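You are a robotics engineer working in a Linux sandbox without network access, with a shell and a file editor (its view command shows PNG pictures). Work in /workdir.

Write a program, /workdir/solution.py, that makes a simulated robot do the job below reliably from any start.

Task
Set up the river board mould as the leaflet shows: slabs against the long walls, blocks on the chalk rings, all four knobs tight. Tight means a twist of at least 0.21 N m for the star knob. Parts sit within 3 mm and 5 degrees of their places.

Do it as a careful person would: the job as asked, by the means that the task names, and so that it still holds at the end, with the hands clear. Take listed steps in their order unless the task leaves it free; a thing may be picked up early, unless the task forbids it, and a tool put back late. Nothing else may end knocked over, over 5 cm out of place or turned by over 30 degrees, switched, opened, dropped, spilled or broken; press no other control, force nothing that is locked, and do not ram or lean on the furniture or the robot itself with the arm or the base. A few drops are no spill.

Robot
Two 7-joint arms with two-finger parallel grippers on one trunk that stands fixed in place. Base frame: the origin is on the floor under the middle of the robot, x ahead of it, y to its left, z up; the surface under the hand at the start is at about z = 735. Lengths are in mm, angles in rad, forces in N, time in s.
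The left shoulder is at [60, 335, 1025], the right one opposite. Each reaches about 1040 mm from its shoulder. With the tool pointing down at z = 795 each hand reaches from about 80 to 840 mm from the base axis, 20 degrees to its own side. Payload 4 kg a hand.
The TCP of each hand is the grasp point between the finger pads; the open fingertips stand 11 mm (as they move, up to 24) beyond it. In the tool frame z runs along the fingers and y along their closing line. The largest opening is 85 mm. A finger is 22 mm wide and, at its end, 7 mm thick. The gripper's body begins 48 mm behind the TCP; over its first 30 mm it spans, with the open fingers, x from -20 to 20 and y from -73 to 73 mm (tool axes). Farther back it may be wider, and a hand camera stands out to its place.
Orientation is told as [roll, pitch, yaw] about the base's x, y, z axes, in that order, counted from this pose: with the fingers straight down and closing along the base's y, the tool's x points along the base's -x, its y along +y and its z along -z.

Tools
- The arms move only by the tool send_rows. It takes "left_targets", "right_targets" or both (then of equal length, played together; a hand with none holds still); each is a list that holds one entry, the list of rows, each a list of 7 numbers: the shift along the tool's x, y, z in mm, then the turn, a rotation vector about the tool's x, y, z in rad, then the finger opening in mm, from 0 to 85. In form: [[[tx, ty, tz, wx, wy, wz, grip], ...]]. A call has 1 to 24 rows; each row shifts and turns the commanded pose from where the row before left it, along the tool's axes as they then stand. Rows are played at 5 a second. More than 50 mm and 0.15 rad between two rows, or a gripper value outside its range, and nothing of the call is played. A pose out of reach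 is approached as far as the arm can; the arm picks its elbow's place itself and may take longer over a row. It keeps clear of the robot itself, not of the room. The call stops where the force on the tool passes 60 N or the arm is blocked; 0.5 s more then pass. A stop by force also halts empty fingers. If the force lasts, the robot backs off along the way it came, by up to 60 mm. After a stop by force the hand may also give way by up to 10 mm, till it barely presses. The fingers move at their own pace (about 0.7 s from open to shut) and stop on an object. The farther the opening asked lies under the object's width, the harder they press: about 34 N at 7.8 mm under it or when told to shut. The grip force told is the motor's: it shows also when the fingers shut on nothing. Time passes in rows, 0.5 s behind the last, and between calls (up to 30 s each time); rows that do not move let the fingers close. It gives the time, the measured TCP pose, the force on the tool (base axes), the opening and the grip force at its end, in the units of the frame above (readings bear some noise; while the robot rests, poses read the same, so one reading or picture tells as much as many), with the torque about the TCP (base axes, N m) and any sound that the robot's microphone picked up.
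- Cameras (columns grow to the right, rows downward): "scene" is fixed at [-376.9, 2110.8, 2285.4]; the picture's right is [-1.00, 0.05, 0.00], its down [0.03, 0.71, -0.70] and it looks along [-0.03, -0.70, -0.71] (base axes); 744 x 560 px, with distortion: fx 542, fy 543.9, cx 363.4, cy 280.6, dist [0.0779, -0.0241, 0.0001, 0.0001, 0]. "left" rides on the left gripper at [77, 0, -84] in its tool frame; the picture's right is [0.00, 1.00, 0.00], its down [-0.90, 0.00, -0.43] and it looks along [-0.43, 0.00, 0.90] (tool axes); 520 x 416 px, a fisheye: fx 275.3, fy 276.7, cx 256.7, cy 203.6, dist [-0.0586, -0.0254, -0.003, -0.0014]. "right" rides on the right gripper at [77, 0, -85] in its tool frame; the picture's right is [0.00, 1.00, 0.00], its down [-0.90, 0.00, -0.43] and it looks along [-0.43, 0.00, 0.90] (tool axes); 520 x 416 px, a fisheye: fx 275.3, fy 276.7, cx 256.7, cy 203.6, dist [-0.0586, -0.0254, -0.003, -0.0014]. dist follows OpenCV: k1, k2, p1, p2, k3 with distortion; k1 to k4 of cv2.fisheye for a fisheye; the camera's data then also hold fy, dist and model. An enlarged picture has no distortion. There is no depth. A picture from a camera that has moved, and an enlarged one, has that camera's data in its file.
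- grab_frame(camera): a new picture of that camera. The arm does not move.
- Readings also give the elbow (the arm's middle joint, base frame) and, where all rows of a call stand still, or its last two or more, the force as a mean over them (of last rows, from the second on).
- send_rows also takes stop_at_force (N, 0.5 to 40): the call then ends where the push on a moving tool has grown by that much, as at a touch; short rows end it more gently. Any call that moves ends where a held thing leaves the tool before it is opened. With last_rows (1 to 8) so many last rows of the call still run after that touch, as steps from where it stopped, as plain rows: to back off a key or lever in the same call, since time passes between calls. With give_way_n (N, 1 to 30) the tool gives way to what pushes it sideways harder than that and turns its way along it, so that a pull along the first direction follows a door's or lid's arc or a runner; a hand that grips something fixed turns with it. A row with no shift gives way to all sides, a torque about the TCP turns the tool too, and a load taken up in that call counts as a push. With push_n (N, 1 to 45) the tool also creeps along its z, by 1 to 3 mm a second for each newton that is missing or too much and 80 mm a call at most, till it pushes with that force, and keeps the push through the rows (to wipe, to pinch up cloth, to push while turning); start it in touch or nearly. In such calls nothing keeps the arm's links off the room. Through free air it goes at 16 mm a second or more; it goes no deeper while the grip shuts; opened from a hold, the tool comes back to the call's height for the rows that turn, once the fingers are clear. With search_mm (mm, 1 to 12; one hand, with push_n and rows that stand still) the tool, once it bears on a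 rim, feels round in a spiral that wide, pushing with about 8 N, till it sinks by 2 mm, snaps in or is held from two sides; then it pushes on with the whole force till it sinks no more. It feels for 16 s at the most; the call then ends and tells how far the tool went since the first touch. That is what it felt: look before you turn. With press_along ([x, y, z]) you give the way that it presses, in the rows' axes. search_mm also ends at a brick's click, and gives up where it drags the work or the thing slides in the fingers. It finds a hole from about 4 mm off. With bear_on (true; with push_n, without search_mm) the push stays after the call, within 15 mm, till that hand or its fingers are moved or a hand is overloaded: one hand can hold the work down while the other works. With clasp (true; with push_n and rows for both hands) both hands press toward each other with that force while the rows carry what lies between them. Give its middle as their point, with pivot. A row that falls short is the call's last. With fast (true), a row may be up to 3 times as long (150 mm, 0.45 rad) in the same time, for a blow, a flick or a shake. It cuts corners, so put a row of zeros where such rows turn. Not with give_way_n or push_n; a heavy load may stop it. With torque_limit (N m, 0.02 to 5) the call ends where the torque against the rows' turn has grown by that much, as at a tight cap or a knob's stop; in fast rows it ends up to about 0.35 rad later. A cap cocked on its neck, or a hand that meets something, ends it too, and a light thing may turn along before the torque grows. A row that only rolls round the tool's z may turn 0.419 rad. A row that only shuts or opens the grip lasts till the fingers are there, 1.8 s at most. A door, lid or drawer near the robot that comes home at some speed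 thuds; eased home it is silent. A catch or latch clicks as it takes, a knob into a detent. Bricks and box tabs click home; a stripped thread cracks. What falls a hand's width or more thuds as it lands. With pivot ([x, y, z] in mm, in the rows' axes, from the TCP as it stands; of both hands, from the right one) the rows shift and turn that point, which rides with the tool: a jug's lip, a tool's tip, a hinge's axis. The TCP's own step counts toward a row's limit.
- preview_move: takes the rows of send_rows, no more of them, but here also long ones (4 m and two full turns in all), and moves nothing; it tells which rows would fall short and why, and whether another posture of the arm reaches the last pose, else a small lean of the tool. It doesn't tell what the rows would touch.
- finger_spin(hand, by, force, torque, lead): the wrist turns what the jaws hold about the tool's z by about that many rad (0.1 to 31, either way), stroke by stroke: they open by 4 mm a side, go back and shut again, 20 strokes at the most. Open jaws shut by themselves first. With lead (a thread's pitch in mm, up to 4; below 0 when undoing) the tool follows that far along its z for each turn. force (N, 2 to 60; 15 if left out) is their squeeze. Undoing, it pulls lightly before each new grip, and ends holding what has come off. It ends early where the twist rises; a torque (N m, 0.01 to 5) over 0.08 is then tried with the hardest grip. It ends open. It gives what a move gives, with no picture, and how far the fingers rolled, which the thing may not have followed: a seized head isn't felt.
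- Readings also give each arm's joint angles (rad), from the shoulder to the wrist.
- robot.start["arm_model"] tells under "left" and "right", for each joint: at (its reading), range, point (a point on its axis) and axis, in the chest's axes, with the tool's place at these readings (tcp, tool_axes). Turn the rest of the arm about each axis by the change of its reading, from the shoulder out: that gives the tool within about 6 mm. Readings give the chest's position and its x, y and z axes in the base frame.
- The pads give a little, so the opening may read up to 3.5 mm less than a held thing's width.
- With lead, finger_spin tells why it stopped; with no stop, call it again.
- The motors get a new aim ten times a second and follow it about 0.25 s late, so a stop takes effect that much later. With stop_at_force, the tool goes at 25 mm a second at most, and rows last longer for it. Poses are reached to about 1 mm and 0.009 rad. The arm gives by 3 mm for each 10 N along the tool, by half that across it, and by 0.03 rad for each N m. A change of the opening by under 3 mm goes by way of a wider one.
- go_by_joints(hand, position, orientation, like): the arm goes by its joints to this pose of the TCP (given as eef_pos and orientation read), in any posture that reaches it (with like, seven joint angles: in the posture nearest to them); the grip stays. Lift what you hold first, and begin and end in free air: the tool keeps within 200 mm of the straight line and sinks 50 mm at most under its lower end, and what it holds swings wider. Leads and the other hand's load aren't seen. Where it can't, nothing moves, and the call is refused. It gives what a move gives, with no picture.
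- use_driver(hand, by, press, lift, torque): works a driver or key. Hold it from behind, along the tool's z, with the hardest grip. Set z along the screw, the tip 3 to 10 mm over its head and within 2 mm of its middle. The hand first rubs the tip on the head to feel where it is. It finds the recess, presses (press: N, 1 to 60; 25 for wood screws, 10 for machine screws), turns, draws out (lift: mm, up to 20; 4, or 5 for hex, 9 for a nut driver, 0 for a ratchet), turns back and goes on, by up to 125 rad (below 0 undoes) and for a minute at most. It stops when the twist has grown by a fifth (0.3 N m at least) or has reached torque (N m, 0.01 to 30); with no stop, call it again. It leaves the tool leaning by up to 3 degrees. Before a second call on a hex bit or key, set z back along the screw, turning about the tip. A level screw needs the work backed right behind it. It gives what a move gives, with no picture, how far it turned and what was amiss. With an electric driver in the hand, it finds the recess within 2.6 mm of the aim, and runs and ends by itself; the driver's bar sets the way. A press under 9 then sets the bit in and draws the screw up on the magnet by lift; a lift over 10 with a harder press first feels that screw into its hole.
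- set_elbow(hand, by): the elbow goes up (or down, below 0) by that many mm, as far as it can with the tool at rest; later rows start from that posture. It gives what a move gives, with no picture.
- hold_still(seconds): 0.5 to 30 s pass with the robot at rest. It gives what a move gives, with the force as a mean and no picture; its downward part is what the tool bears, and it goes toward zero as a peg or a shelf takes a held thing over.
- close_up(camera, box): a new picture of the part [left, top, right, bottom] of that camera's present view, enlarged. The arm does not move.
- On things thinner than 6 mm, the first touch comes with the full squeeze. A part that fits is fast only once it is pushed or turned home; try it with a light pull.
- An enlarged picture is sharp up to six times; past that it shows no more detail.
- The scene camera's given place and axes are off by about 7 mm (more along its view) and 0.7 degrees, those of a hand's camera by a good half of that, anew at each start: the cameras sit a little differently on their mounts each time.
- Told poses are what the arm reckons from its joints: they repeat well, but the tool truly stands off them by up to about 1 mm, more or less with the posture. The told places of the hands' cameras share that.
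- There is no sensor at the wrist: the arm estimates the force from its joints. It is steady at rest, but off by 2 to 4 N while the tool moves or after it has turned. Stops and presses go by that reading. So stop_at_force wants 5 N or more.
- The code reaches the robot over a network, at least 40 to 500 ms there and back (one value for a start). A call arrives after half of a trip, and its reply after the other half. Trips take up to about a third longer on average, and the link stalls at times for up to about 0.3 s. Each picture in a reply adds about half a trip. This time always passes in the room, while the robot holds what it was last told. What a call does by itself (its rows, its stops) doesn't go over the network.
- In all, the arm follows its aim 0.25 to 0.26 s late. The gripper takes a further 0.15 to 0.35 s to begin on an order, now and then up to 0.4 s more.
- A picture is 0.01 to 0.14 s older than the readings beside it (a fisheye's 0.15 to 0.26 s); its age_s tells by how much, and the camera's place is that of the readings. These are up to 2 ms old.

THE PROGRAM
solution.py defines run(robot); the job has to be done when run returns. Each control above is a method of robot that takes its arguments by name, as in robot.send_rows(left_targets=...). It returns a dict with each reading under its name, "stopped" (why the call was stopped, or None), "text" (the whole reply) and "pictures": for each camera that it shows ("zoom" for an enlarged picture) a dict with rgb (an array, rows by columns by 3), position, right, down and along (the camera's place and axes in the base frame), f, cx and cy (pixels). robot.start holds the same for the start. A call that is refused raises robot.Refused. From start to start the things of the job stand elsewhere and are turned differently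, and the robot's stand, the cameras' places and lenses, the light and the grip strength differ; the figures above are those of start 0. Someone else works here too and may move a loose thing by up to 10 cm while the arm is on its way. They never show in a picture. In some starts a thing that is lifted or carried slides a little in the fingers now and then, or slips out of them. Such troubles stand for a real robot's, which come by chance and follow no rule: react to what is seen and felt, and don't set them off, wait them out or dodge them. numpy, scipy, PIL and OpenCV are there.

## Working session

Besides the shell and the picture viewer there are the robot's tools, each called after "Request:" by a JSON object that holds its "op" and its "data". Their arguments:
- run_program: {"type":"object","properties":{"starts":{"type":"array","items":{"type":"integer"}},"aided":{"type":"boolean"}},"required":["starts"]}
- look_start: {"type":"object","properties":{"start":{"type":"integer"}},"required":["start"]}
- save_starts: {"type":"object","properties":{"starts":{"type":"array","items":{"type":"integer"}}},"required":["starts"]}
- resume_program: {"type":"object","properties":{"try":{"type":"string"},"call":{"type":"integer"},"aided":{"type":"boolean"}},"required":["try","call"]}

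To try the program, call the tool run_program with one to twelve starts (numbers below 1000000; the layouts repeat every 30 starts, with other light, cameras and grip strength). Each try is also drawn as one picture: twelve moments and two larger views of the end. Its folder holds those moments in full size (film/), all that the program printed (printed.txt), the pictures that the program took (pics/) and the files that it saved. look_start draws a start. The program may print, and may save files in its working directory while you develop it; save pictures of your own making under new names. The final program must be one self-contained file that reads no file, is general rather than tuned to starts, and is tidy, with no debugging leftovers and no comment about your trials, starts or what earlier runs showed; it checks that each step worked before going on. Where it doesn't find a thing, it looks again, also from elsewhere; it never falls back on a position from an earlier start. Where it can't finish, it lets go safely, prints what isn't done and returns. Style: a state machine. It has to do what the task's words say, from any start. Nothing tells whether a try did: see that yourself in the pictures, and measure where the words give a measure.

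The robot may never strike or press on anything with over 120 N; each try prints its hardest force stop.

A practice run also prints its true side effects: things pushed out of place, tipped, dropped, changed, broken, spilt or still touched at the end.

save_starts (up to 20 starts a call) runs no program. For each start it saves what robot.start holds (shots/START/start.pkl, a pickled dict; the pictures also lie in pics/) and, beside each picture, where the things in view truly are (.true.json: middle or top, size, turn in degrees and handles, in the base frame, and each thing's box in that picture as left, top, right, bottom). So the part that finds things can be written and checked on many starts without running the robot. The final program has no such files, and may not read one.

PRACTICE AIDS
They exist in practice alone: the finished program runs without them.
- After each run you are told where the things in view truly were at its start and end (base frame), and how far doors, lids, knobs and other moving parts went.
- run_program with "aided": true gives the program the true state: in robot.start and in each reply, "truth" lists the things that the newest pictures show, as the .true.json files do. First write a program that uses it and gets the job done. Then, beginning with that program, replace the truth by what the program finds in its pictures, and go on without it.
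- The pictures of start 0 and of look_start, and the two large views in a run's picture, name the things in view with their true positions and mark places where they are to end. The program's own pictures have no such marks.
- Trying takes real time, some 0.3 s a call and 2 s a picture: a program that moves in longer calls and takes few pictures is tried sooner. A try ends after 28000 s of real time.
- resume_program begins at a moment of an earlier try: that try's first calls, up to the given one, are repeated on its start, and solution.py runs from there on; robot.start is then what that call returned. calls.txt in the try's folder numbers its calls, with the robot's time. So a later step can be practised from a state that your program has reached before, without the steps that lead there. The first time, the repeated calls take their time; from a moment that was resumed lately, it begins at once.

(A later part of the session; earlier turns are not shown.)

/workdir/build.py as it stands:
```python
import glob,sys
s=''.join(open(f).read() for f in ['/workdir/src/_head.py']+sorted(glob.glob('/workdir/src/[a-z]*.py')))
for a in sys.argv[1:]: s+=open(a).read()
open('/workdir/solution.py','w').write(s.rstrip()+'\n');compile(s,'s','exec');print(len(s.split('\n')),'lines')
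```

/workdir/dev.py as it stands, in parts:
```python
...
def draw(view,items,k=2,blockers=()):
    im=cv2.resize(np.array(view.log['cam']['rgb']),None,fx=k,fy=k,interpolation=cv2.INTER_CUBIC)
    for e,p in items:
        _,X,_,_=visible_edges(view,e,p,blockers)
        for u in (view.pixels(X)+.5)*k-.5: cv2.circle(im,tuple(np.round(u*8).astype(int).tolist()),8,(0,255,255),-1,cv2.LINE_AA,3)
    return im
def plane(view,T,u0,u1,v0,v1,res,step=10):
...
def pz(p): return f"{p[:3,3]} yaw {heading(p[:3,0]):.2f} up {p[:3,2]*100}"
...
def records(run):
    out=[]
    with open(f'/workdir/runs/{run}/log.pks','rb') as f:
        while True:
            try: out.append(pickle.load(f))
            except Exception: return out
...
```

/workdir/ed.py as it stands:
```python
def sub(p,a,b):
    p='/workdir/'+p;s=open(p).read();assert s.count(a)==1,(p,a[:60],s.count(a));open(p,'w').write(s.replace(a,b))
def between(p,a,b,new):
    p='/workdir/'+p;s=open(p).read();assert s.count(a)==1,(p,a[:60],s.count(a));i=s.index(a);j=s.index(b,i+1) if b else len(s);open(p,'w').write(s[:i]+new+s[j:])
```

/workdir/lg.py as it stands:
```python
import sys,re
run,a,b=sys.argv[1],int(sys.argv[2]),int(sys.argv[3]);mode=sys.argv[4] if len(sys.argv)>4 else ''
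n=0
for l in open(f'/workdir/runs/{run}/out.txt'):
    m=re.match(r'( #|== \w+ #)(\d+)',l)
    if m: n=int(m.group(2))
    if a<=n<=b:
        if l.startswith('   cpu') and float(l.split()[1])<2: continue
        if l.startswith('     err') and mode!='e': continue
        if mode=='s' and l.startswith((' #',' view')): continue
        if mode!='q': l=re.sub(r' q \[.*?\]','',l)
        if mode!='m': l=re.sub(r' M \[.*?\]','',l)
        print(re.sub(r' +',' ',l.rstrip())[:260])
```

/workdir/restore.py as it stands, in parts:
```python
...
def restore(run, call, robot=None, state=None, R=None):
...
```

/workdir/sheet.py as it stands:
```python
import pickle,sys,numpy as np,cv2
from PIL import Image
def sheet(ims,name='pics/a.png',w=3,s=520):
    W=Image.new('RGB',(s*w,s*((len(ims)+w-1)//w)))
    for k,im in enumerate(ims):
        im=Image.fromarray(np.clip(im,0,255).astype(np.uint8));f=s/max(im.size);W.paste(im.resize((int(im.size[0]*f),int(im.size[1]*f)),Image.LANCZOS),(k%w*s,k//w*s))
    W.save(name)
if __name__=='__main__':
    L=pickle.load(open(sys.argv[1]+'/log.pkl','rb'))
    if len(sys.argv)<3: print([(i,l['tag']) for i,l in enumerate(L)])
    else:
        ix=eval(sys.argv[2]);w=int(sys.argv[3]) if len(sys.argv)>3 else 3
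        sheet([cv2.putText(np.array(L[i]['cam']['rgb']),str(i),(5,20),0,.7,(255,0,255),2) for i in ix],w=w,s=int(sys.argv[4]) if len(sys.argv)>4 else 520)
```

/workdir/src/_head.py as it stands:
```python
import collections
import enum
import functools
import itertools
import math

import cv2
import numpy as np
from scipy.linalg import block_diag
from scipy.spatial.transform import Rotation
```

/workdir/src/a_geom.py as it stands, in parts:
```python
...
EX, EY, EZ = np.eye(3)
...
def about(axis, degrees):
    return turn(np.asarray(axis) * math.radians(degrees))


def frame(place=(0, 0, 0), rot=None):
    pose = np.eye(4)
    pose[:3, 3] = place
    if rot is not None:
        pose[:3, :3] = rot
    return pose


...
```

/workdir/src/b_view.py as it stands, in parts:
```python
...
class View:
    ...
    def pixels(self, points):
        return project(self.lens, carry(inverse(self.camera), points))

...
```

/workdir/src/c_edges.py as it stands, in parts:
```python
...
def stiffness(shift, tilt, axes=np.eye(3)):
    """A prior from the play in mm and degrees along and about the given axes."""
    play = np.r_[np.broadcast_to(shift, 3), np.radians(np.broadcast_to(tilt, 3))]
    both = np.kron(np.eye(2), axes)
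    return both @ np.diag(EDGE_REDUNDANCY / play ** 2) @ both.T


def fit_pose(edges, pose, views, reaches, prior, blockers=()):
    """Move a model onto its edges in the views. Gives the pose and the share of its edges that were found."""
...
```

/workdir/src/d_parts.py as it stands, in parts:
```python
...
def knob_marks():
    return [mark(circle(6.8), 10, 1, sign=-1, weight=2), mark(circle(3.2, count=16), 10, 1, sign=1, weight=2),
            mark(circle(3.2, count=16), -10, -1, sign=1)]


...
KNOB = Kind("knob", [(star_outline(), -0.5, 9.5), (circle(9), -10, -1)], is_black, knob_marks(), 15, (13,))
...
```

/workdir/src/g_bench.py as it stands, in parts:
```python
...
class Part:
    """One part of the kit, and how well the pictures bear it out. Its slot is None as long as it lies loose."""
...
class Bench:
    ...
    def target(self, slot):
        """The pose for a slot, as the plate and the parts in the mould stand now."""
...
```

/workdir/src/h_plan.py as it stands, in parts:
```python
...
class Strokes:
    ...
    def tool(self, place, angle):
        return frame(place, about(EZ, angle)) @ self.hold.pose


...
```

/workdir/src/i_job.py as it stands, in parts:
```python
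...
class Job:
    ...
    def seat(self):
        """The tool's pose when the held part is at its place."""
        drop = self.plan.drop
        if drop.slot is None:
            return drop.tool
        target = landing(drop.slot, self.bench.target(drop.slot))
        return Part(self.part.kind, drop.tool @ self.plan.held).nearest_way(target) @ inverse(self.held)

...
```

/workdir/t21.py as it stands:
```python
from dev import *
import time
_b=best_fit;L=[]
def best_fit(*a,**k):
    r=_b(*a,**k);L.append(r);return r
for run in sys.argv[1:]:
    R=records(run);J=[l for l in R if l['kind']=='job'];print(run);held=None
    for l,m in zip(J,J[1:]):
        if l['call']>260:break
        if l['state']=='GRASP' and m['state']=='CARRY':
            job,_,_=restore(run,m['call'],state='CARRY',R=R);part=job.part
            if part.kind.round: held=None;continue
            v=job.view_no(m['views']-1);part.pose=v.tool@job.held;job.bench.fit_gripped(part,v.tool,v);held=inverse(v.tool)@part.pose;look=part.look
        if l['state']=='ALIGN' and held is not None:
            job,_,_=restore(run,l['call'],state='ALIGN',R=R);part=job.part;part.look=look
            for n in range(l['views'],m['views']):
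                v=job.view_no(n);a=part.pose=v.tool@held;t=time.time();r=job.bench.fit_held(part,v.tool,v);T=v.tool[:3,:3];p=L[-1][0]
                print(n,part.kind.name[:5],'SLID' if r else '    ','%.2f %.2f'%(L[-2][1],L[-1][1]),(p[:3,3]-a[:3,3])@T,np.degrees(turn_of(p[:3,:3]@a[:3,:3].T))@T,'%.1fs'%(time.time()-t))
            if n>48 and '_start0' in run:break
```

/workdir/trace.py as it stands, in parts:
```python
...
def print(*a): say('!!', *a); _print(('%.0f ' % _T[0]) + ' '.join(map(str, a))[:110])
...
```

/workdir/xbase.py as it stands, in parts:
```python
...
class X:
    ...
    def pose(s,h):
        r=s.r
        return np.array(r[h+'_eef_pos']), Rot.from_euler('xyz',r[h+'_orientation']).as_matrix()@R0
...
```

```bash
cd /workdir; python - <<'E'
from ed import *
sub('src/i_job.py','Part(self.part.kind, drop.tool @ self.plan.held).nearest_way','Part(self.part.kind, drop.tool @ self.held).nearest_way')
sub('t21.py',"for run in sys","import dev;dev.best_fit=best_fit\nfor run in sys")
E
python build.py trace.py; python t21.py 016_start5 016_start0 016_start1 016_start13
```

```text
2071 lines
016_start5
26 long       0.92 0.94 [-0.27  0.18  0.18] [ 0.01 -0.19 -0.04] 0.2s
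27 long       0.93 0.94 [-0.27  0.19  0.17] [ 0.02 -0.23 -0.04] 0.2s
31 long       0.95 0.95 [-0.06  0.22  0.26] [-0.   -0.35 -0.07] 0.2s
32 long       0.96 0.96 [0.01 0.19 0.09] [ 0.02 -0.2  -0.08] 0.2s
36 short      0.97 0.99 [-2.69 -0.02 -4.08] [ 0.01 -4.66  0.11] 0.2s
37 short      0.97 0.99 [-0.85  0.04 -1.88] [ 0.   -2.32  0.07] 0.2s
38 short SLID 0.32 0.74 [2.34 0.37 7.26] [ 0.03 -6.35 -0.1 ] 0.2s
39 short SLID 0.38 0.99 [1.38 0.3  1.2 ] [  0.02 -12.35  -0.07] 0.2s
40 short SLID 0.75 0.99 [-0.48  0.15 -5.  ] [ 0.02 -7.32  0.06] 0.2s
41 short SLID 0.72 0.99 [ 0.21  0.13 -2.46] [ 0.01 -4.55  0.08] 0.2s
45 short      0.98 0.98 [ 0.08  0.02 -0.22] [ 0.09  0.18 -0.12] 0.2s
46 short      0.98 0.99 [-2.56 -0.07 -4.35] [-0.   -4.57  0.06] 0.2s
50 slab      0.99 0.99 [-0.03  0.08  0.03] [-0.12 -0.04 -0.03] 0.3s
51 slab      0.94 0.95 [ 0.01 -0.02 -0.03] [ 0.04 -0.03  0.02] 0.3s
56 slab      0.98 0.98 [ 0.08  0.15 -0.03] [-0.01  0.    0.14] 0.3s
57 slab      0.98 0.99 [ 0.09  0.13 -0.1 ] [0.08 0.04 0.13] 0.4s
016_start0
26 long       0.94 0.95 [ 0.04  0.01 -0.21] [-0.03  0.02  0.03] 0.4s
27 long       0.95 0.95 [ 0.03 -0.   -0.17] [-0.01 -0.03  0.05] 0.4s
31 long       0.93 0.94 [ 0.17  0.16 -0.32] [0.03 0.21 0.28] 0.3s
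32 long       0.95 0.96 [ 0.16  0.25 -0.55] [-0.06  0.52  0.19] 0.3s
36 short      0.99 0.99 [ 0.06 -0.03 -0.12] [-0.01  0.11 -0.03] 0.2s
37 short      0.96 0.96 [ 0.07 -0.03 -0.09] [-0.01  0.13 -0.04] 0.3s
41 short SLID 0.33 0.96 [-3.56  0.09  5.78] [  0.01 -15.75   0.02] 0.2s
42 short SLID 0.35 0.87 [ 0.32  0.2  17.34] [ 0.02 -2.58 -0.13] 0.2s
43 short SLID 0.36 0.87 [ 0.34  0.2  17.25] [ 0.02 -2.54 -0.11] 0.2s
44 short SLID 0.34 0.86 [-0.72  0.17 15.13] [ 0.02 -5.77 -0.07] 0.2s
45 short SLID 0.32 0.86 [ 0.21  0.19 17.28] [ 0.02 -2.73 -0.09] 0.2s
46 short SLID 0.40 0.85 [-0.   -0.02 17.49] [-0.01 -4.33  0.08] 0.2s
47 short SLID 0.26 0.99 [-2.01  0.19 16.65] [ 0.02 -5.1  -0.12] 0.2s
48 short SLID 0.37 0.99 [-1.2  -0.06 17.62] [-0.02 -4.85  0.13] 0.2s
49 short SLID 0.26 0.98 [-0.76  0.11 18.12] [ 0.01 -3.64  0.01] 0.3s
016_start1
26 long       0.93 0.93 [ 0.01  0.05 -0.06] [-0.07 -0.11  0.08] 0.6s
27 long       0.92 0.95 [ 0.07  0.06 -0.13] [-0.06 -0.05  0.09] 0.3s
31 long       0.92 0.93 [0.11 0.1  0.04] [-0.07 -0.18  0.07] 0.3s
32 long       0.93 0.93 [0.06 0.13 0.02] [-0.08 -0.07  0.08] 0.3s
36 short SLID 0.75 0.98 [-0.57  0.05  1.14] [-0.   -4.22  0.22] 0.2s
37 short SLID 0.71 0.99 [-0.91  0.13  0.2 ] [-0.   -5.41  0.14] 0.2s
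38 short SLID 0.67 0.94 [-0.06  0.12  4.65] [0.06 3.65 0.06] 0.3s
39 short SLID 0.70 0.95 [-0.27  0.1   3.91] [0.23 4.57 0.07] 0.2s
43 short      0.81 0.99 [ 0.44  0.02 -0.39] [-0.11 -0.6   0.16] 0.2s
44 short      0.81 0.97 [ 0.41  0.02 -0.3 ] [-0.16 -0.66  0.24] 0.3s
48 slab      0.98 0.99 [-0.02 -0.02  0.03] [ 0.   -0.05  0.12] 0.4s
49 slab      0.98 0.98 [-0.03 -0.02  0.06] [ 0.05 -0.07  0.13] 0.4s
54 slab      0.98 0.98 [ 0.07  0.12 -0.02] [0.1  0.01 0.2 ] 0.4s
55 slab      0.98 0.98 [ 0.08  0.14 -0.06] [0.11 0.02 0.19] 0.4s
016_start13
26 long       0.94 0.98 [0.31 0.11 2.85] [0.03 1.29 0.  ] 0.3s
27 long       0.94 0.94 [-0.45  0.27 -0.49] [ 0.02 -1.24 -0.07] 0.2s
31 long  SLID 0.49 0.97 [-3.56 -0.09 17.12] [-0.   -2.5   0.28] 0.3s
32 long  SLID 0.50 0.92 [-5.67  0.31 12.75] [ 0.03 -9.   -0.08] 0.3s
36 short      0.94 0.99 [1.19 0.   5.73] [0.   3.11 0.14] 0.3s
37 short      0.93 0.99 [0.23 0.01 3.86] [0.01 0.78 0.15] 0.2s
41 short      0.99 1.00 [-0.29  0.12  0.07] [ 0.02 -0.48 -0.02] 0.2s
42 short      0.99 0.99 [-0.95  0.1  -1.75] [ 0.01 -2.43  0.02] 0.2s
46 slab      0.97 0.98 [-0.01 -0.01 -0.01] [0.02 0.02 0.06] 0.3s
47 slab      0.98 0.98 [ 0.01 -0.   -0.03] [0.02 0.06 0.06] 0.3s
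52 slab      0.98 0.98 [-0.02  0.03  0.03] [-0.1  -0.05  0.04] 0.4s
53 slab      0.99 0.99 [ 0.    0.04 -0.01] [-0.1  -0.01  0.03] 0.4s
57 slab      0.95 0.95 [ 0.19 -0.06 -0.47] [-0.03  0.46 -0.05] 0.3s
58 slab      0.96 0.96 [ 0.02 -0.08 -0.03] [-0.    0.17 -0.04] 0.3s
```

Request:
{"op": "run_program", "data": {"starts": [5,0,1,13]}}

```text
start 5: the program ran to its end; ended at 378 s after 192 calls; force stops 0; side effects: none; picture: runs/017_start5/film.png
truly, at the start (base frame, mm): long mould wall middle [490.0, 175.0, 773.0], turned -180.0 degrees; short mould wall middle [389.0, 273.0, 773.0], turned 0.0 degrees; live-edge walnut slab middle [510.0, -232.0, 764.0], turned 0.0 degrees; clamp bar middle [510.0, 325.0, 758.0], turned 0.0 degrees; long mould wall middle [490.0, 225.0, 773.0], turned -180.0 degrees; short mould wall middle [551.0, 273.0, 773.0], turned 0.0 degrees; live-edge walnut slab middle [510.0, -312.0, 764.0], turned 0.0 degrees; clamp bar middle [510.0, -381.0, 758.0], turned 0.0 degrees; hold-down block middle [411.0, 130.0, 762.0], turned -32.0 degrees; hold-down block middle [386.0, 25.0, 762.0], turned -11.0 degrees; hold-down block middle [396.0, -87.0, 762.0], turned 69.0 degrees; hold-down block middle [386.0, -152.0, 762.0], turned 127.0 degrees; round spirit level middle [355.0, -276.0, 760.0], turned 63.0 degrees; star knob middle [315.0, 139.0, 763.0], turned 76.0 degrees; star knob middle [338.0, 29.0, 763.0], turned -90.0 degrees; star knob middle [307.0, -36.0, 763.0], turned 102.0 degrees
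truly, at the end (base frame, mm): long mould wall middle [461.0, -4.0, 789.0], turned -90.0 degrees; short mould wall middle [530.0, -113.0, 789.0], turned 0.0 degrees; live-edge walnut slab middle [513.0, -5.0, 780.0], turned -91.0 degrees; clamp bar middle [510.0, 325.0, 758.0], turned 0.0 degrees; long mould wall middle [599.0, -4.0, 789.0], turned 90.0 degrees; short mould wall middle [529.0, 104.0, 789.0], turned 1.0 degrees; live-edge walnut slab middle [567.0, -2.0, 780.0], turned 90.0 degrees; clamp bar middle [510.0, -381.0, 758.0], turned 0.0 degrees; hold-down block middle [411.0, 130.0, 762.0], turned -32.0 degrees; hold-down block middle [386.0, 25.0, 762.0], turned -11.0 degrees; hold-down block middle [396.0, -87.0, 762.0], turned 69.0 degrees; hold-down block middle [386.0, -152.0, 762.0], turned 127.0 degrees; round spirit level middle [355.0, -276.0, 760.0], turned 63.0 degrees; star knob middle [315.0, 139.0, 763.0], turned 76.0 degrees; star knob middle [338.0, 29.0, 763.0], turned -90.0 degrees; star knob middle [307.0, -36.0, 763.0], turned 102.0 degrees
330 ALIGN: the slab cannot be put down as it is held
354 SLIDE: no hand can reach round the slab and its wall
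357 SLIDE: no hand can reach round the slab and its wall
359 SLIDE: no hand can reach round the slab and its wall
361 SLIDE: no hand can reach round the slab and its wall
363 SLIDE: no hand can reach round the slab and its wall
365 SLIDE: no hand can reach round the slab and its wall
367 SLIDE: no hand can reach round the slab and its wall
369 SLIDE: no hand can reach round the slab and its wall
371 SLIDE: no hand can reach round the slab and its wall
373 Not done: near slab, near right block, near left block, far right block, far left block, right clamp bar, left
real 518 cpu 57 calls 192 pics 57

start 0: the program ran to its end; ended at 917 s after 471 calls; force stops 0; side effects: none; picture: runs/017_start0/film.png
truly, at the start (base frame, mm): long mould wall middle [540.0, 125.0, 773.0], turned -180.0 degrees; short mould wall middle [439.0, 223.0, 773.0], turned 0.0 degrees; live-edge walnut slab middle [560.0, -282.0, 764.0], turned 0.0 degrees; clamp bar middle [560.0, 275.0, 758.0], turned 0.0 degrees; long mould wall middle [540.0, 175.0, 773.0], turned -180.0 degrees; short mould wall middle [589.0, 218.0, 773.0], turned 12.0 degrees; live-edge walnut slab middle [560.0, -362.0, 764.0], turned 0.0 degrees; clamp bar middle [560.0, -431.0, 758.0], turned 0.0 degrees; hold-down block middle [450.0, 50.0, 762.0], turned -90.0 degrees; hold-down block middle [446.0, 6.0, 762.0], turned 48.0 degrees; hold-down block middle [450.0, -66.0, 762.0], turned -90.0 degrees; hold-down block middle [450.0, -124.0, 762.0], turned -90.0 degrees; round spirit level middle [341.0, 135.0, 751.0], turned -90.0 degrees; star knob middle [371.0, 50.0, 763.0], turned 37.0 degrees; star knob middle [388.0, -21.0, 763.0], turned -90.0 degrees; star knob middle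 [408.0, -139.0, 763.0], turned 176.0 degrees
truly, at the end (base frame, mm): long mould wall middle [511.0, -56.0, 789.0], turned -90.0 degrees; short mould wall middle [580.0, -163.0, 789.0], turned -179.0 degrees; live-edge walnut slab middle [616.0, -54.0, 780.0], turned 90.0 degrees; clamp bar middle [581.0, 0.0, 814.0], turned -1.0 degrees; long mould wall middle [648.0, -54.0, 789.0], turned 90.0 degrees; short mould wall middle [579.0, 53.0, 789.0], turned 1.0 degrees; live-edge walnut slab middle [543.0, -56.0, 780.0], turned -90.0 degrees; clamp bar middle [580.0, -111.0, 814.0], turned 0.0 degrees; hold-down block middle [538.0, -111.0, 800.0], turned 177.0 degrees; hold-down block middle [622.0, -109.0, 800.0], turned 55.0 degrees; round spirit level middle [341.0, 135.0, 751.0], turned -90.0 degrees; star knob middle [371.0, 50.0, 763.0], turned 37.0 degrees; star knob middle [511.0, -110.0, 829.0], turned 30.0 degrees; star knob middle [408.0, -139.0, 763.0], turned 176.0 degrees; star knob middle [367.0, -244.0, 763.0], turned 111.0 degrees; blue work t-shirt middle [729.0, 452.0, 785.0], its own corners (two of the hem, then the upper outer ends) [[686.0, 353.0, 741.0], [704.0, 385.0, 740.0], [769.0, 355.0, 769.0], [754.0, 355.0, 743.0]], the middle of its top edge [750.0, 510.0, 818.0], 12% lying open
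806 TIGHTEN: a knob binds before it is down
833 TIGHTEN: a knob binds before it is down
858 TIGHTEN: a knob binds before it is down
884 TIGHTEN: a knob binds before it is down
909 TIGHTEN: a knob binds before it is down
912 Not done: near left knob, far right knob, far left knob, spirit level, tightening the near right knob
real 1227 cpu 76 calls 471 pics 121

start 1: the program ran to its end; ended at 1219 s after 731 calls; force stops 0; side effects: none; picture: runs/017_start1/film.png
truly, at the start (base frame, mm): long mould wall middle [490.0, 175.0, 773.0], turned -180.0 degrees; short mould wall middle [360.0, 334.0, 773.0], turned -96.0 degrees; live-edge walnut slab middle [510.0, -232.0, 764.0], turned 0.0 degrees; clamp bar middle [552.0, 331.0, 758.0], turned 161.0 degrees; long mould wall middle [490.0, 225.0, 773.0], turned -180.0 degrees; short mould wall middle [551.0, 273.0, 773.0], turned 0.0 degrees; live-edge walnut slab middle [510.0, -312.0, 764.0], turned 0.0 degrees; clamp bar middle [510.0, -381.0, 758.0], turned 0.0 degrees; hold-down block middle [402.0, 116.0, 762.0], turned -39.0 degrees; hold-down block middle [400.0, 42.0, 762.0], turned -90.0 degrees; hold-down block middle [374.0, -15.0, 762.0], turned -1.0 degrees; hold-down block middle [400.0, -74.0, 762.0], turned -90.0 degrees; round spirit level middle [348.0, -173.0, 760.0], turned 32.0 degrees; star knob middle [317.0, 134.0, 763.0], turned 66.0 degrees; star knob middle [289.0, 1.0, 749.0], turned 110.0 degrees; star knob middle [313.0, -45.0, 763.0], turned 76.0 degrees
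truly, at the end (base frame, mm): long mould wall middle [598.0, -4.0, 789.0], turned 90.0 degrees; short mould wall middle [530.0, -113.0, 789.0], turned -180.0 degrees; live-edge walnut slab middle [493.0, -6.0, 780.0], turned -90.0 degrees; clamp bar middle [528.0, 50.0, 814.0], turned 0.0 degrees; long mould wall middle [461.0, -5.0, 789.0], turned -90.0 degrees; short mould wall middle [530.0, 104.0, 789.0], turned 1.0 degrees; live-edge walnut slab middle [565.0, -2.0, 780.0], turned 90.0 degrees; clamp bar middle [530.0, -59.0, 814.0], turned 0.0 degrees; hold-down block middle [570.0, 52.0, 800.0], turned -64.0 degrees; hold-down block middle [571.0, -58.0, 800.0], turned -83.0 degrees; hold-down block middle [488.0, -60.0, 800.0], turned 108.0 degrees; hold-down block middle [488.0, 51.0, 800.0], turned -93.0 degrees; round spirit level middle [348.0, -173.0, 760.0], turned 32.0 degrees; star knob middle [317.0, 134.0, 763.0], turned 66.0 degrees; star knob middle [289.0, 1.0, 749.0], turned 110.0 degrees; star knob middle [313.0, -45.0, 763.0], turned 76.0 degrees
1122 TIGHTEN: a knob binds before it is down
1145 TIGHTEN: a knob binds before it is down
1167 TIGHTEN: a knob binds before it is down
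1190 TIGHTEN: a knob binds before it is down
1211 TIGHTEN: a knob binds before it is down
1214 Not done: near right knob, far right knob, far left knob, spirit level, tightening the near left knob
real 1617 cpu 106 calls 731 pics 212

start 13: the program ran to its end; ended at 1120 s after 580 calls; force stops 0; side effects: none; picture: runs/017_start13/film.png
truly, at the start (base frame, mm): long mould wall middle [490.0, 225.0, 773.0], turned -180.0 degrees; short mould wall middle [389.0, 323.0, 773.0], turned 0.0 degrees; live-edge walnut slab middle [510.0, -182.0, 764.0], turned 0.0 degrees; clamp bar middle [420.0, 440.0, 751.0], turned -138.0 degrees; long mould wall middle [490.0, 275.0, 773.0], turned -180.0 degrees; short mould wall middle [551.0, 323.0, 773.0], turned 0.0 degrees; live-edge walnut slab middle [510.0, -262.0, 764.0], turned 0.0 degrees; clamp bar middle [510.0, -331.0, 758.0], turned 0.0 degrees; hold-down block middle [400.0, 150.0, 762.0], turned -90.0 degrees; hold-down block middle [391.0, 86.0, 762.0], turned 9.0 degrees; hold-down block middle [400.0, 34.0, 762.0], turned -90.0 degrees; hold-down block middle [396.0, -93.0, 762.0], turned 41.0 degrees; round spirit level middle [293.0, 36.0, 751.0], turned 18.0 degrees; star knob middle [317.0, 190.0, 763.0], turned -7.0 degrees; star knob middle [345.0, 120.0, 763.0], turned -172.0 degrees; star knob middle [356.0, 4.0, 763.0], turned -172.0 degrees
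truly, at the end (base frame, mm): long mould wall middle [598.0, 45.0, 789.0], turned 90.0 degrees; short mould wall middle [530.0, -64.0, 789.0], turned 1.0 degrees; live-edge walnut slab middle [566.0, 47.0, 780.0], turned 90.0 degrees; clamp bar middle [530.0, 100.0, 814.0], turned 179.0 degrees; long mould wall middle [461.0, 44.0, 789.0], turned -91.0 degrees; short mould wall middle [530.0, 153.0, 789.0], turned 1.0 degrees; live-edge walnut slab middle [493.0, 44.0, 780.0], turned -91.0 degrees; clamp bar middle [530.0, -10.0, 814.0], turned 0.0 degrees; hold-down block middle [571.0, -9.0, 800.0], turned -94.0 degrees; hold-down block middle [488.0, -11.0, 800.0], turned -94.0 degrees; round spirit level middle [292.0, 36.0, 751.0], turned 16.0 degrees; star knob middle [317.0, 190.0, 763.0], turned -7.0 degrees; star knob middle [345.0, 120.0, 763.0], turned -172.0 degrees; star knob middle [461.0, -10.0, 829.0], turned -5.0 degrees; star knob middle [310.0, -22.0, 763.0], turned 86.0 degrees; blue work t-shirt middle [679.0, 551.0, 785.0], its own corners (two of the hem, then the upper outer ends) [[636.0, 453.0, 741.0], [655.0, 485.0, 740.0], [719.0, 455.0, 769.0], [704.0, 455.0, 743.0]], the middle of its top edge [701.0, 610.0, 818.0], 12% lying open
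353 CARRY: the arm was stopped on its way
505 SET_DOWN: the block did not come to stand
1011 TIGHTEN: a knob binds before it is down
1039 TIGHTEN: a knob binds before it is down
1063 TIGHTEN: a knob binds before it is down
1088 TIGHTEN: a knob binds before it is down
1112 TIGHTEN: a knob binds before it is down
1116 Not done: near left knob, far right knob, far left knob, spirit level, tightening the near right knob
real 1464 cpu 87 calls 580 pics 155
```

```bash
cd /workdir; n=$(grep -n "== START_THREAD" runs/017_start0/out.txt | head -1 | sed 's/.*#\([0-9]*\).*/\1/'); echo $n; python lg.py 017_start0 $((n-6)) $((n+100)) | awk '!seen[$0]++' | sed 's/\[[-0-9. ,]*\] F/F/; s/<<module>//' | cut -c1-130 | head -150
```

```text
315
 #311 644.2 go<align r [512.8, -110.5, 880.3] F [3.7, -1.5, 0.4] gap 32.0 33.4
 view 101 align r fisheye
 view 102 align r zoom
 held shift [-0.45 -0.39 -0.17] turn [ 0.04 0.01 -0.03] r0.88
 #314 646.4 go<settle r [511.8, -110.6, 880.5] F [3.9, -1.7, -0.4] gap 32.0 34.3
 knob [-67.21 -54.77 90.51] yaw 172.6 up [ 0.26 0.09 100. ] r0.88 None | plate [580.4 -55.63 769.01] yaw -0.2 up [
== INSERT #314 t 646
 #315 648.5 sink<insert r [512.4, -110.2, 859.4] F [1.1, -1.5, 2.0] gap 32.0 33.6
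== START_THREAD #315 t 648
 #316 653.9 press<start_thread r [512.3, -109.8, 854.6] F [-6.3, -0.3, 4.0] gap 32.0 33.9
 knob [-68.11 -54.9 64.81] yaw -7.6 up [ 0.11 -0.19 100. ] r0.88 near right knob | plate [580.4 -55.63 769.01] yaw -0.2 up [ turne
== SPIN #316 t 654
 #317 655.6 grip<take_hold r [512.2, -109.8, 854.6] F [-4.0, 1.4, 1.1] gap 40.7 0.1
 #318 659.1 sweep<take_hold r [513.6, -109.8, 853.6] F [-1.3, -1.0, -0.7] gap 40.7 0.0
 #319 660.0 go<settle r [513.2, -109.3, 853.3] F [-1.3, -0.7, -0.4] gap 40.7 0.1
 #320 660.9 go<settle r [512.0, -110.5, 854.6] F [-0.7, 0.1, -1.4] gap 40.7 0.0
 #321 663.0 grip<take_hold r [512.2, -110.2, 854.9] F [-1.1, 0.0, -1.3] gap 32.0 20.2
 #322 667.6 sweep<stroke r [511.5, -110.2, 854.5] F [-5.2, -0.2, 0.9] gap 32.0 20.0
 #323 668.9 grip<take_hold r [512.7, -110.4, 854.8] F [-2.1, -0.1, 0.5] gap 41.0 0.0
 #324 673.5 sweep<take_hold r [512.6, -110.5, 855.5] F [0.8, -1.0, -0.8] gap 41.0 0.1
 #325 674.4 go<settle r [512.3, -110.3, 855.1] F [1.1, -0.8, -0.4] gap 41.0 0.2
 #326 675.3 go<settle r [512.3, -110.8, 853.9] F [0.8, -0.9, -0.3] gap 41.0 0.0
 #327 676.6 grip<take_hold r [512.2, -110.4, 853.8] F [0.7, -0.1, -0.3] gap 27.7 8.4
 #328 682.1 sweep<stroke r [511.7, -110.0, 853.8] F [-1.4, 1.4, 0.6] gap 27.7 7.6
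 #329 684.1 grip<take_hold r [512.3, -110.1, 854.5] F [-1.4, 2.0, 1.2] gap 41.0 0.1
 #330 688.3 sweep<take_hold r [512.7, -110.2, 854.9] F [-1.2, 1.1, 0.2] gap 41.0 0.1
 #331 689.2 go<settle r [511.8, -110.4, 854.3] F [-0.8, 1.4, 0.9] gap 41.0 0.1
 #332 690.1 go<settle r [511.7, -110.5, 854.4] F [-1.1, 1.8, 0.2] gap 41.0 0.1
 #333 691.4 grip<take_hold r [512.2, -109.9, 854.1] F [-0.7, 2.4, 0.5] gap 27.7 6.8
 #334 695.8 sweep<stroke r [512.3, -110.7, 853.5] F [-2.7, -2.4, -0.8] gap 27.7 6.8
 #335 697.1 grip<take_hold r [512.3, -110.6, 853.5] F [-1.4, -0.2, -0.4] gap 41.8 0.1
 #336 701.6 sweep<take_hold r [513.1, -110.2, 853.6] F [1.2, -1.4, -0.1] gap 41.8 0.2
 #337 702.5 go<settle r [512.6, -110.1, 853.6] F [1.8, -1.7, 0.0] gap 41.8 0.1
 #338 703.4 go<settle r [512.7, -110.0, 852.8] F [2.1, -1.7, 0.5] gap 41.8 0.0
 #339 705.0 grip<take_hold r [512.6, -110.1, 852.9] F [2.0, -1.4, 0.9] gap 27.7 6.6
 #340 709.6 sweep<stroke r [511.7, -110.0, 852.5] F [-1.6, 1.1, -0.5] gap 27.7 6.6
 #341 710.9 grip<take_hold r [511.7, -109.9, 852.6] F [-1.1, 1.6, -0.7] gap 41.8 0.0
 #342 715.0 sweep<take_hold r [512.4, -110.3, 853.4] F [-0.9, 0.6, -1.1] gap 41.8 0.0
 #343 715.9 go<settle r [511.8, -110.4, 852.7] F [-0.9, 0.7, 0.1] gap 41.8 0.1
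 #344 717.4 grip<take_hold r [512.0, -110.1, 852.8] F [0.1, 1.7, 0.3] gap 27.7 6.5
 #345 724.0 sweep<stroke r [512.0, -110.6, 852.3] F [-2.2, 0.6, -0.5] gap 27.7 6.8
 #346 725.3 grip<take_hold r [512.0, -110.5, 852.4] F [-2.3, 1.1, -0.5] gap 41.8 0.1
 #347 729.6 sweep<take_hold r [512.1, -110.5, 853.5] F [-0.2, -1.7, -1.6] gap 41.8 0.0
 #348 730.5 go<settle r [512.2, -110.5, 852.5] F [0.4, -1.8, -1.2] gap 41.8 0.1
 #349 731.5 go<settle r [512.3, -110.5, 852.6] F [0.1, -1.8, -1.3] gap 41.8 0.1
 #350 732.8 grip<take_hold r [512.3, -110.4, 851.6] F [1.1, -2.0, -1.1] gap 27.7 6.2
 #351 735.9 sweep<stroke r [512.5, -110.0, 851.0] F [-3.4, 2.8, 0.3] gap 27.7 6.3 stopped in row 9 (right hand): the torque grew b
 knob [-68. -55. 61.04] yaw -134.6 up [ -0.01 -0.04 100. ] r0.88 near right knob | plate [580.4 -55.63 769.01] yaw -0.2 up [ turne
== TIGHTEN #351 t 736
 #352 737.2 grip<take_hold r [512.5, -110.0, 851.1] F [-3.5, 3.6, 0.4] gap 41.8 0.1
 #353 739.7 sweep<take_hold r [512.6, -110.5, 850.8] F [0.5, 1.9, 0.8] gap 41.8 0.0
 #354 741.8 grip<take_hold r [512.2, -110.2, 850.8] F [1.0, 1.4, 1.1] gap 27.7 16.4
 #355 742.9 sweep<forces_fingers_apart r [512.2, -110.2, 850.8] F [-0.6, 0.9, 0.3] gap 27.7 16.4
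 #356 744.0 sweep<forces_fingers_apart r [512.2, -110.2, 850.8] F [0.4, 0.5, 1.6] gap 27.7 16.3
 #357 745.1 sweep<forces_fingers_apart r [512.2, -110.2, 850.8] F [-0.2, 1.4, 0.5] gap 27.7 16.8
 #358 746.2 sweep<forces_fingers_apart r [512.3, -110.2, 850.8] F [-0.6, 2.4, -0.3] gap 27.7 16.4
 #359 747.3 sweep<forces_fingers_apart r [512.3, -110.1, 850.8] F [0.0, 1.5, 0.3] gap 27.7 17.0
 #360 748.5 sweep<forces_fingers_apart r [512.3, -110.1, 850.7] F [-0.7, 1.9, 0.4] gap 27.7 16.3
 #361 749.6 sweep<forces_fingers_apart r [512.4, -110.1, 850.7] F [0.1, 2.9, 0.9] gap 27.7 16.6
 #362 750.7 sweep<forces_fingers_apart r [512.4, -110.2, 850.7] F [-0.8, 2.3, 0.2] gap 27.7 16.5
 #363 751.8 sweep<forces_fingers_apart r [512.4, -110.2, 850.7] F [-1.2, 1.8, 0.6] gap 27.7 17.0
 #364 752.9 sweep<forces_fingers_apart r [512.4, -110.2, 850.7] F [-0.7, 3.1, 1.5] gap 27.7 16.6
 #365 754.1 sweep<forces_fingers_apart r [512.4, -110.2, 850.7] F [-2.0, 3.4, 1.3] gap 27.7 17.2
 #366 755.2 sweep<forces_fingers_apart r [512.5, -110.2, 850.7] F [-3.0, 4.1, 0.6] gap 27.7 16.8
 #367 756.3 sweep<forces_fingers_apart r [512.5, -110.2, 850.7] F [-3.5, 3.8, 0.8] gap 27.7 16.7
 #368 757.4 sweep<forces_fingers_apart r [512.5, -110.2, 850.6] F [-3.3, 3.1, 0.5] gap 27.7 16.7
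 #369 758.5 sweep<forces_fingers_apart r [512.5, -110.3, 850.6] F [-3.6, 2.9, 0.7] gap 27.7 16.6
 #370 759.7 sweep<forces_fingers_apart r [512.5, -110.3, 850.6] F [-3.2, 3.5, 0.4] gap 27.7 16.1
 knob [-68. -55. 60.68] yaw -142.6 up [ -0.01 -0.04 100. ] r0.88 near right knob | plate [580.4 -55.63 769.01] yaw -0.2 up [ turne
== SPIN #370 t 760
 #371 761.0 grip<take_hold r [512.5, -110.3, 850.6] F [-2.9, 3.5, 0.4] gap 41.0 0.1
 #372 764.0 sweep<take_hold r [512.1, -110.0, 851.0] F [-1.4, 1.4, -0.2] gap 41.0 0.1
 #373 765.4 grip<take_hold r [512.4, -110.4, 851.1] F [0.3, 3.6, -0.1] gap 27.7 7.4
 #374 770.0 sweep<stroke r [511.4, -110.5, 850.5] F [-2.0, -1.2, 1.0] gap 27.7 7.2
 #375 771.7 grip<take_hold r [512.5, -110.3, 850.8] F [0.2, 0.5, 1.1] gap 41.0 0.0
 #376 775.8 sweep<take_hold r [512.6, -110.3, 851.7] F [-0.1, -1.2, 0.8] gap 41.8 0.0
 #377 776.8 go<settle r [512.3, -110.0, 851.2] F [0.3, -0.6, 1.3] gap 41.0 0.0
 #378 777.7 go<settle r [512.3, -110.0, 851.2] F [0.1, -0.5, 1.2] gap 41.8 0.0
 #379 779.2 grip<take_hold r [512.2, -110.0, 850.0] F [0.1, 0.1, 1.9] gap 27.7 6.5
 #380 783.0 sweep<stroke r [511.7, -110.4, 849.6] F [-1.3, 1.9, -1.7] gap 27.7 6.7
 #381 784.4 grip<take_hold r [511.7, -110.3, 849.7] F [-1.2, 1.5, -1.5] gap 41.8 0.1
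 #382 788.5 sweep<take_hold r [512.4, -110.6, 850.5] F [0.5, 0.5, -0.3] gap 41.8 0.1
 #383 789.8 grip<take_hold r [512.0, -110.5, 850.0] F [0.9, 0.4, -0.2] gap 27.7 6.8
 #384 792.1 sweep<stroke r [512.2, -111.7, 848.9] F [-3.6, 0.8, -0.2] gap 31.7 20.0 stopped in row 6 (right hand): the torque grew
 knob [-68. -55. 60.] yaw -65.5 up [ -0.01 -0.04 100. ] r0.88 near right knob | plate [580.4 -55.63 769.01] yaw -0.2 up [ turned 2
== TIGHTEN #384 t 792
 #385 793.4 grip<take_hold r [512.2, -111.7, 848.9] F [-2.2, 1.0, -0.4] gap 40.7 0.0
 #386 795.5 sweep<take_hold r [512.1, -110.0, 850.0] F [0.3, -3.4, -0.8] gap 40.7 0.1
 #387 797.6 grip<take_hold r [512.4, -110.2, 850.2] F [-0.4, -3.4, -1.3] gap 29.2 19.8
 #388 799.2 sweep<forces_fingers_apart r [512.2, -110.1, 850.3] F [0.9, -2.4, -1.4] gap 28.1 18.5
 #389 800.4 sweep<forces_fingers_apart r [512.2, -110.1, 850.3] F [2.9, -0.9, -2.1] gap 28.1 19.2
 #390 801.5 sweep<forces_fingers_apart r [512.0, -110.0, 850.2] F [1.9, -0.8, -1.1] gap 28.4 20.2
 #391 802.6 sweep<forces_fingers_apart r [511.9, -109.9, 850.1] F [0.6, -0.4, -1.7] gap 29.9 25.2
 #392 804.1 grip<let_go_of_knob r [512.0, -109.9, 850.1] F [-0.4, -0.7, -1.6] gap 40.7 0.1
 #393 806.0 go<rise r [511.9, -109.9, 886.7] F [-0.3, -0.9, -1.5] gap 40.7 0.0
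 view 103 measure_knob<tighten r fisheye
 view 104 look_at<measure_knob r zoom
!! TIGHTEN: a knob binds before it is down
 knob [-69.31 -53.35 63.11] yaw 2.3 up [ 0.02 0. 100. ] r0.88 near right knob | plate [579.75 -55.91 769.01] yaw -0.4 up [ turned 
== RECOVER #395 t 806
 #396 808.0 grip<recover r [511.8, -109.9, 886.5] F [-0.7, -1.1, -1.4] gap 40.7 0.0
 #397 809.3 go<rise r [512.0, -110.1, 892.8] F [-0.9, -0.9, -0.1] gap 40.7 0.0
== CHOOSE #397 t 809
 plan knob [ 510.09 -108.76 832.14] yaw 1.9 up [ 0.03 0.04 100. ] r0.88 right cost 1.9 hold [ 0. -0. 20.85] lean 0 open 29/45/41 n
== REGRIP #397 t 809
 #398 812.2 raise_elbow<travel r [511.6, -110.0, 893.1] F [-0.1, -1.6, -0.2] gap 40.7 0.0 right hand out of reach, approached as f
 #399 815.0 go<travel r [512.0, -110.0, 889.5] F [-0.8, -1.6, -1.5] gap 40.7 0.1
 view 105 measure_knob<regrip r fisheye
 view 106 look_at<measure_knob r zoom
 #402 818.5 regrip r [511.8, -110.1, 853.3] F [0.8, 1.6, 1.6] gap 40.7 0.1
 knob [-69.45 -53.53 63.68] yaw 2.1 up [ 0.02 -0.02 100. ] r0.88 near right knob | plate [579.63 -55.6 769.01] yaw -0.3 up [ turne
== TIGHTEN #402 t 818
 #403 819.4 grip<take_hold r [512.0, -110.1, 853.7] F [0.6, 1.7, 1.4] gap 40.7 0.1
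 #404 820.7 sweep<take_hold r [512.2, -110.4, 853.2] F [-1.2, 2.9, 0.5] gap 40.7 0.0
 #405 822.2 grip<take_hold r [512.2, -110.3, 853.3] F [-1.7, 1.8, 3.2] gap 32.0 27.0
 #406 823.4 sweep<forces_fingers_apart r [512.2, -110.4, 853.2] F [-0.3, 3.0, 1.4] gap 31.7 26.0
 #407 824.5 sweep<forces_fingers_apart r [512.1, -110.4, 853.2] F [0.1, 3.6, 0.5] gap 30.2 30.1
 #408 826.2 sweep<forces_fingers_apart r [512.1, -110.9, 853.3] F [-0.3, 4.1, 0.7] gap 28.8 19.3
 #409 827.9 sweep<forces_fingers_apart r [512.0, -109.4, 853.5] F [-0.2, 5.5, -1.1] gap 28.1 19.0
 #410 829.7 sweep<forces_fingers_apart r [511.9, -111.1, 853.5] F [-1.1, 1.2, -0.2] gap 29.9 21.7
 #411 831.0 grip<let_go_of_knob r [512.0, -110.0, 853.4] F [-1.6, 3.3, 0.4] gap 41.0 0.0
 #412 832.9 go<rise r [511.9, -110.2, 889.7] F [-2.2, 3.3, -1.0] gap 41.0 0.0
 view 107 measure_knob<tighten r fisheye
 view 108 look_at<measure_knob r zoom
 knob [-67.64 -52.74 63.06] yaw 1.8 up [ -0.02 -0.02 100. ] r0.88 near right knob | plate [579.64 -55.92 769.01] yaw -0.3 up [ tur
== RECOVER #414 t 833
 #415 834.9 grip<recover r [511.9, -110.2, 889.6] F [-2.2, 3.3, -0.5] gap 41.0 0.0
```

```bash
cd /workdir; cat > t22.py <<'E'
from dev import *
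run='017_start0';R=records(run)
ims=[]
job,state,rec=restore(run,395,state='RECOVER',R=R)
knob=job.part;seat=job.bench.target(knob.slot)
def crop(v,im,p,k,h=230):
    c=((v.pixels(p[:3,3][None])[0]+.5)*k).astype(int)
    return (255*(im[max(0,c[1]-h):c[1]+h,max(0,c[0]-h):c[0]+h]/255)**.5).astype(np.uint8)
v=job.view_no(104)
for p in (None,knob.pose,seat@frame(rot=about(EZ,32))):
    ims.append(crop(v,draw(v,[] if p is None else [(KNOB.edges,p)],k=2),seat,2))
job,state,rec=restore(run,314,state='INSERT',R=R)
v=job.view_no(102);p=v.tool@job.held
ims.append(crop(v,draw(v,[],k=2),p,2));ims.append(crop(v,draw(v,[(KNOB.edges,p)],k=2),p,2))
l=[l for l in R if l['kind']=='job' and l['state']=='GRASP' and l['call']<314][-1]
job,state,rec=restore(run,l['call'],state='GRASP',R=R)
v=job.view_no(rec['views']-1);ims.append(crop(v,draw(v,[(KNOB.edges,job.part.pose)],k=2),job.part.pose,2))
print(pz(job.part.pose),pz(job.plan.tool),job.part.rating)
sheet(ims,w=3,s=520)
E
python t22.py
```

```text
[387.9  -20.65 762.75] yaw 3.14 up [  0.  -0. 100.] [387.9  -20.65 783.6 ] yaw 3.14 up [  -0.    0. -100.] 0.6161552441323289
```

View /workdir/pics/a.png

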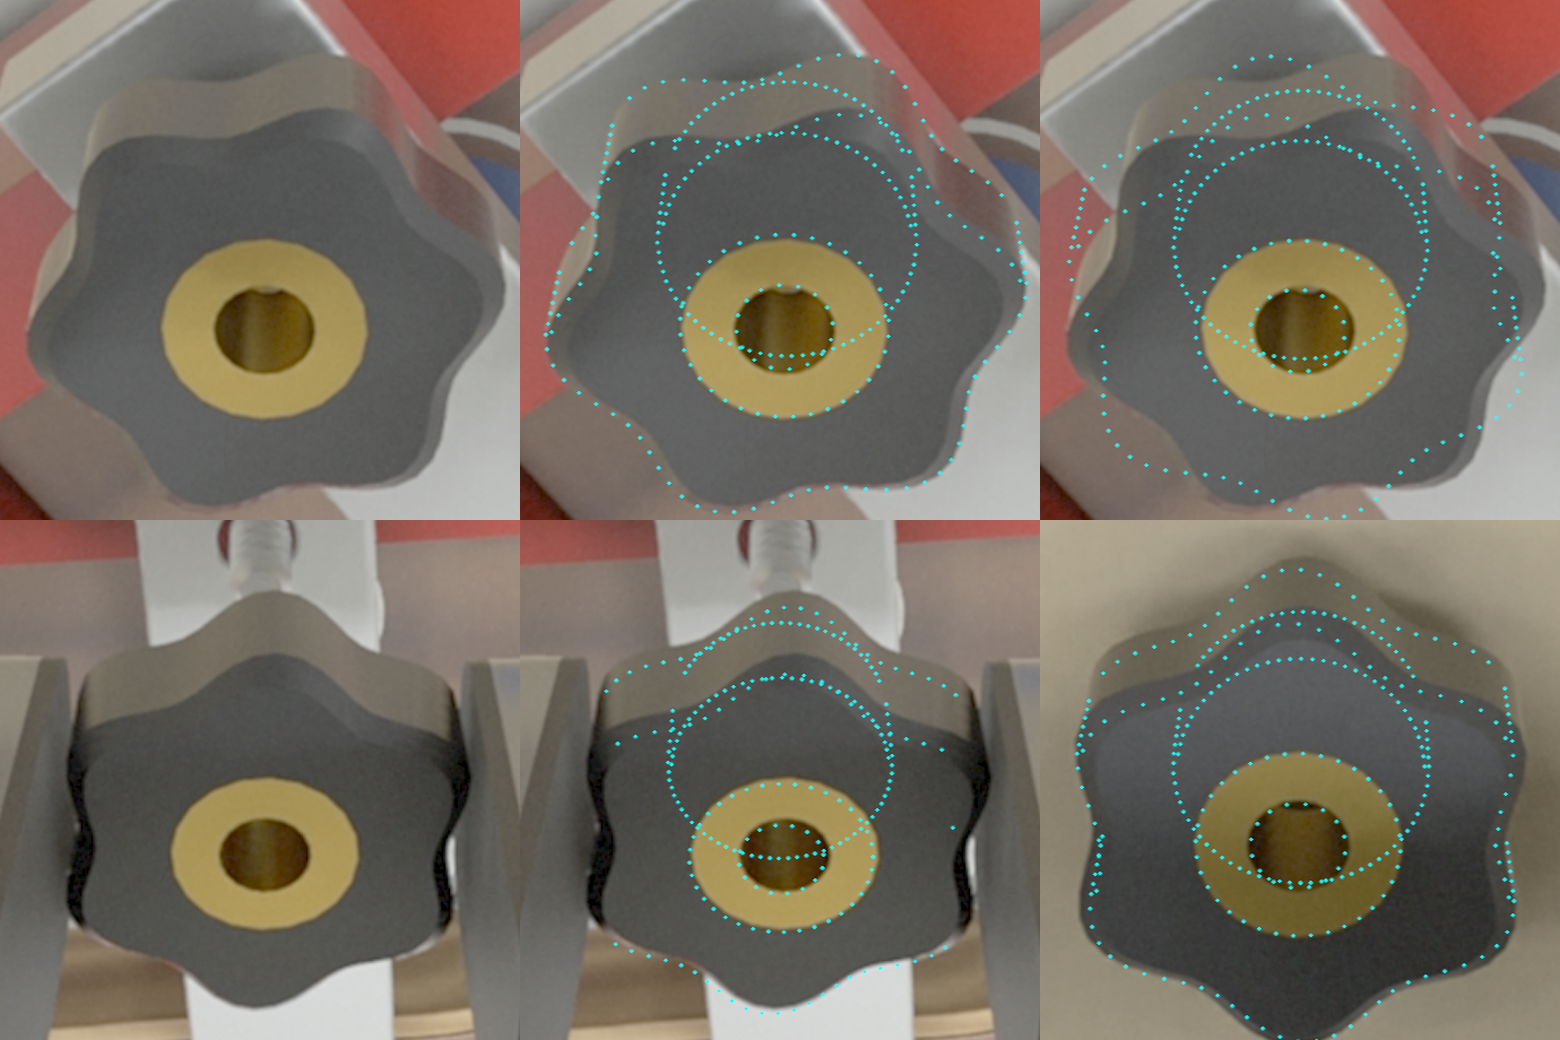

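```bash
cd /workdir; cat > t23.py <<'E'
from dev import *
from scipy.optimize import least_squares
V=[]
for run in ('017_start0','017_start13','017_start1'):
    R=records(run);J=[l for l in R if l['kind']=='job']
    for l in [l for l,p in zip(J[1:],J) if l['state']=='RECOVER' and p['state']=='TIGHTEN'][:2]:
        job,_,_=restore(run,l['call'],state='RECOVER',R=R);v=job.view_no(l['views']-1);k=job.part;seat=job.bench.target(k.slot)
        p,q=fit_pose(np.vstack(knob_marks()[:2]),frame(seat[:3,3],k.pose[:3,:3]),[v],(2,1.5,1,1),stiffness([3,3,.01],[.01,.01,.01]))
        print(run,(p[:3,3]-seat[:3,3])@v.tool[:3,:3],q);V.append((v,p))
v,p=V[0]
ims=[]
for v,p in (V[0],V[2],V[4]):
    for z in (9,0): ims.append(plane(v,p@frame(z*EZ),-22,22,-22,22,.085,5))
sheet(ims[::2]+ims[1::2],w=3,s=520)
E
python t23.py; grep -n -B12 "^!! CARRY" runs/017_start13/out.txt | cut -c1-250 | grep -v err; grep -B10 "^!! SET_DOWN" runs/017_start13/out.txt | grep -v err | cut -c1-200
```

```text
017_start0 [ 0.03  0.46 -0.  ] 0.9714164350816077
017_start0 [ 0.42 -0.03 -0.  ] 0.9653547763239274
017_start13 [-0.32  0.53  0.  ] 0.9592697291255109
017_start13 [-0.12  0.6  -0.  ] 0.9601491029660459
017_start1 [-0.    0.06 -0.  ] 0.9597019818903629
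017_start1 [ 0.59 -0.23  0.  ] 0.9545788735451806
443- #160 348.3 grasp<<module> r [470.7, -267.1, 789.3] [-0.005, -0.353, 3.136] F [-0.4, 1.6, 2.0] M [-0.17, -0.34, 0.47] gap 54.1 0.0 q [ 0.02  0.83 -0.15  1.57  0.06  1.09 -0.19] 
445- #161 349.6 grip<grasp r [470.7, -267.1, 789.7] [-0.005, -0.353, 3.138] F [-0.2, 0.6, 2.5] M [0.07, -0.33, 0.17] gap 39.5 31.0 q [ 0.02  0.83 -0.15  1.57  0.06  1.09 -0.19] 
447- view 52 look_at<grasp r fisheye
448- #163 351.7 go<grasp r [470.6, -267.4, 819.2] [-0.005, -0.351, 3.136] F [0.0, 0.4, 1.1] M [-0.2, -0.4, 0.18] gap 26.5 0.0 q [ 0.02  0.78 -0.15  1.56  0.06  1.16 -0.19] 
450-    slab [ -19.16 -309.66   -4.84] yaw -0.2 up [-0.04 -1.31 99.99] r0.89 None | plate [530.07  45.26 769.  ] yaw -0.2 up [ - 
451-   cpu 0.1
452-== CARRY #163 t 352
453- #164 352.6 go<travel r [470.5, -267.5, 820.1] [-0.005, -0.351, 3.136] F [-0.5, -0.7, 1.6] M [-0.06, -0.07, 0.16] gap 26.5 0.0 q [ 0.02  0.78 -0.15  1.56  0.05  1.16 -0.19] stopped in row 1 (right hand): the held thing left the tool; the commande
455:!! CARRY: the arm was stopped on its way
== CARRY #239 t 494
 #240 499.1 go<travel r [389.4, -214.2, 891.9] [0.003, -0.004, -2.625] F [1.8, 1.3, -0.5] M [-0.26, 0.2, 0.02] gap 23.9 30.8 q [ 0.06  0.34 -0.36  2.04  0.17  0.79  0.  ] 
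    block [-45.99 -56.33  47.49] yaw 90.0 up [ 3.9   0.19 99.92] r0.94 None | plate [530.6   44.25 769.  ] yaw -0.4 up [ - 
   cpu 0.0
== SET_DOWN #240 t 499
 #241 503.2 sink<set_down r [389.6, -214.3, 813.0] [-0.004, 0.002, -2.625] F [-1.2, 0.6, -1.0] M [-0.16, -0.13, 0.12] gap 11.7 0.0 q [ 0.12  0.51 -0.28  2.14  0.26  0.53 -0.07] stopped in row 18 (righ
 #242 504.6 press<set_down r [390.2, -214.5, 801.8] [-0.004, 0.0, -2.625] F [-0.4, 0.2, 0.8] M [-0.11, -0.12, -0.07] gap 11.7 0.0 q [ 0.14  0.53 -0.26  2.15  0.27  0.49 -0.09] 
!! SET_DOWN: the block did not come to stand
```

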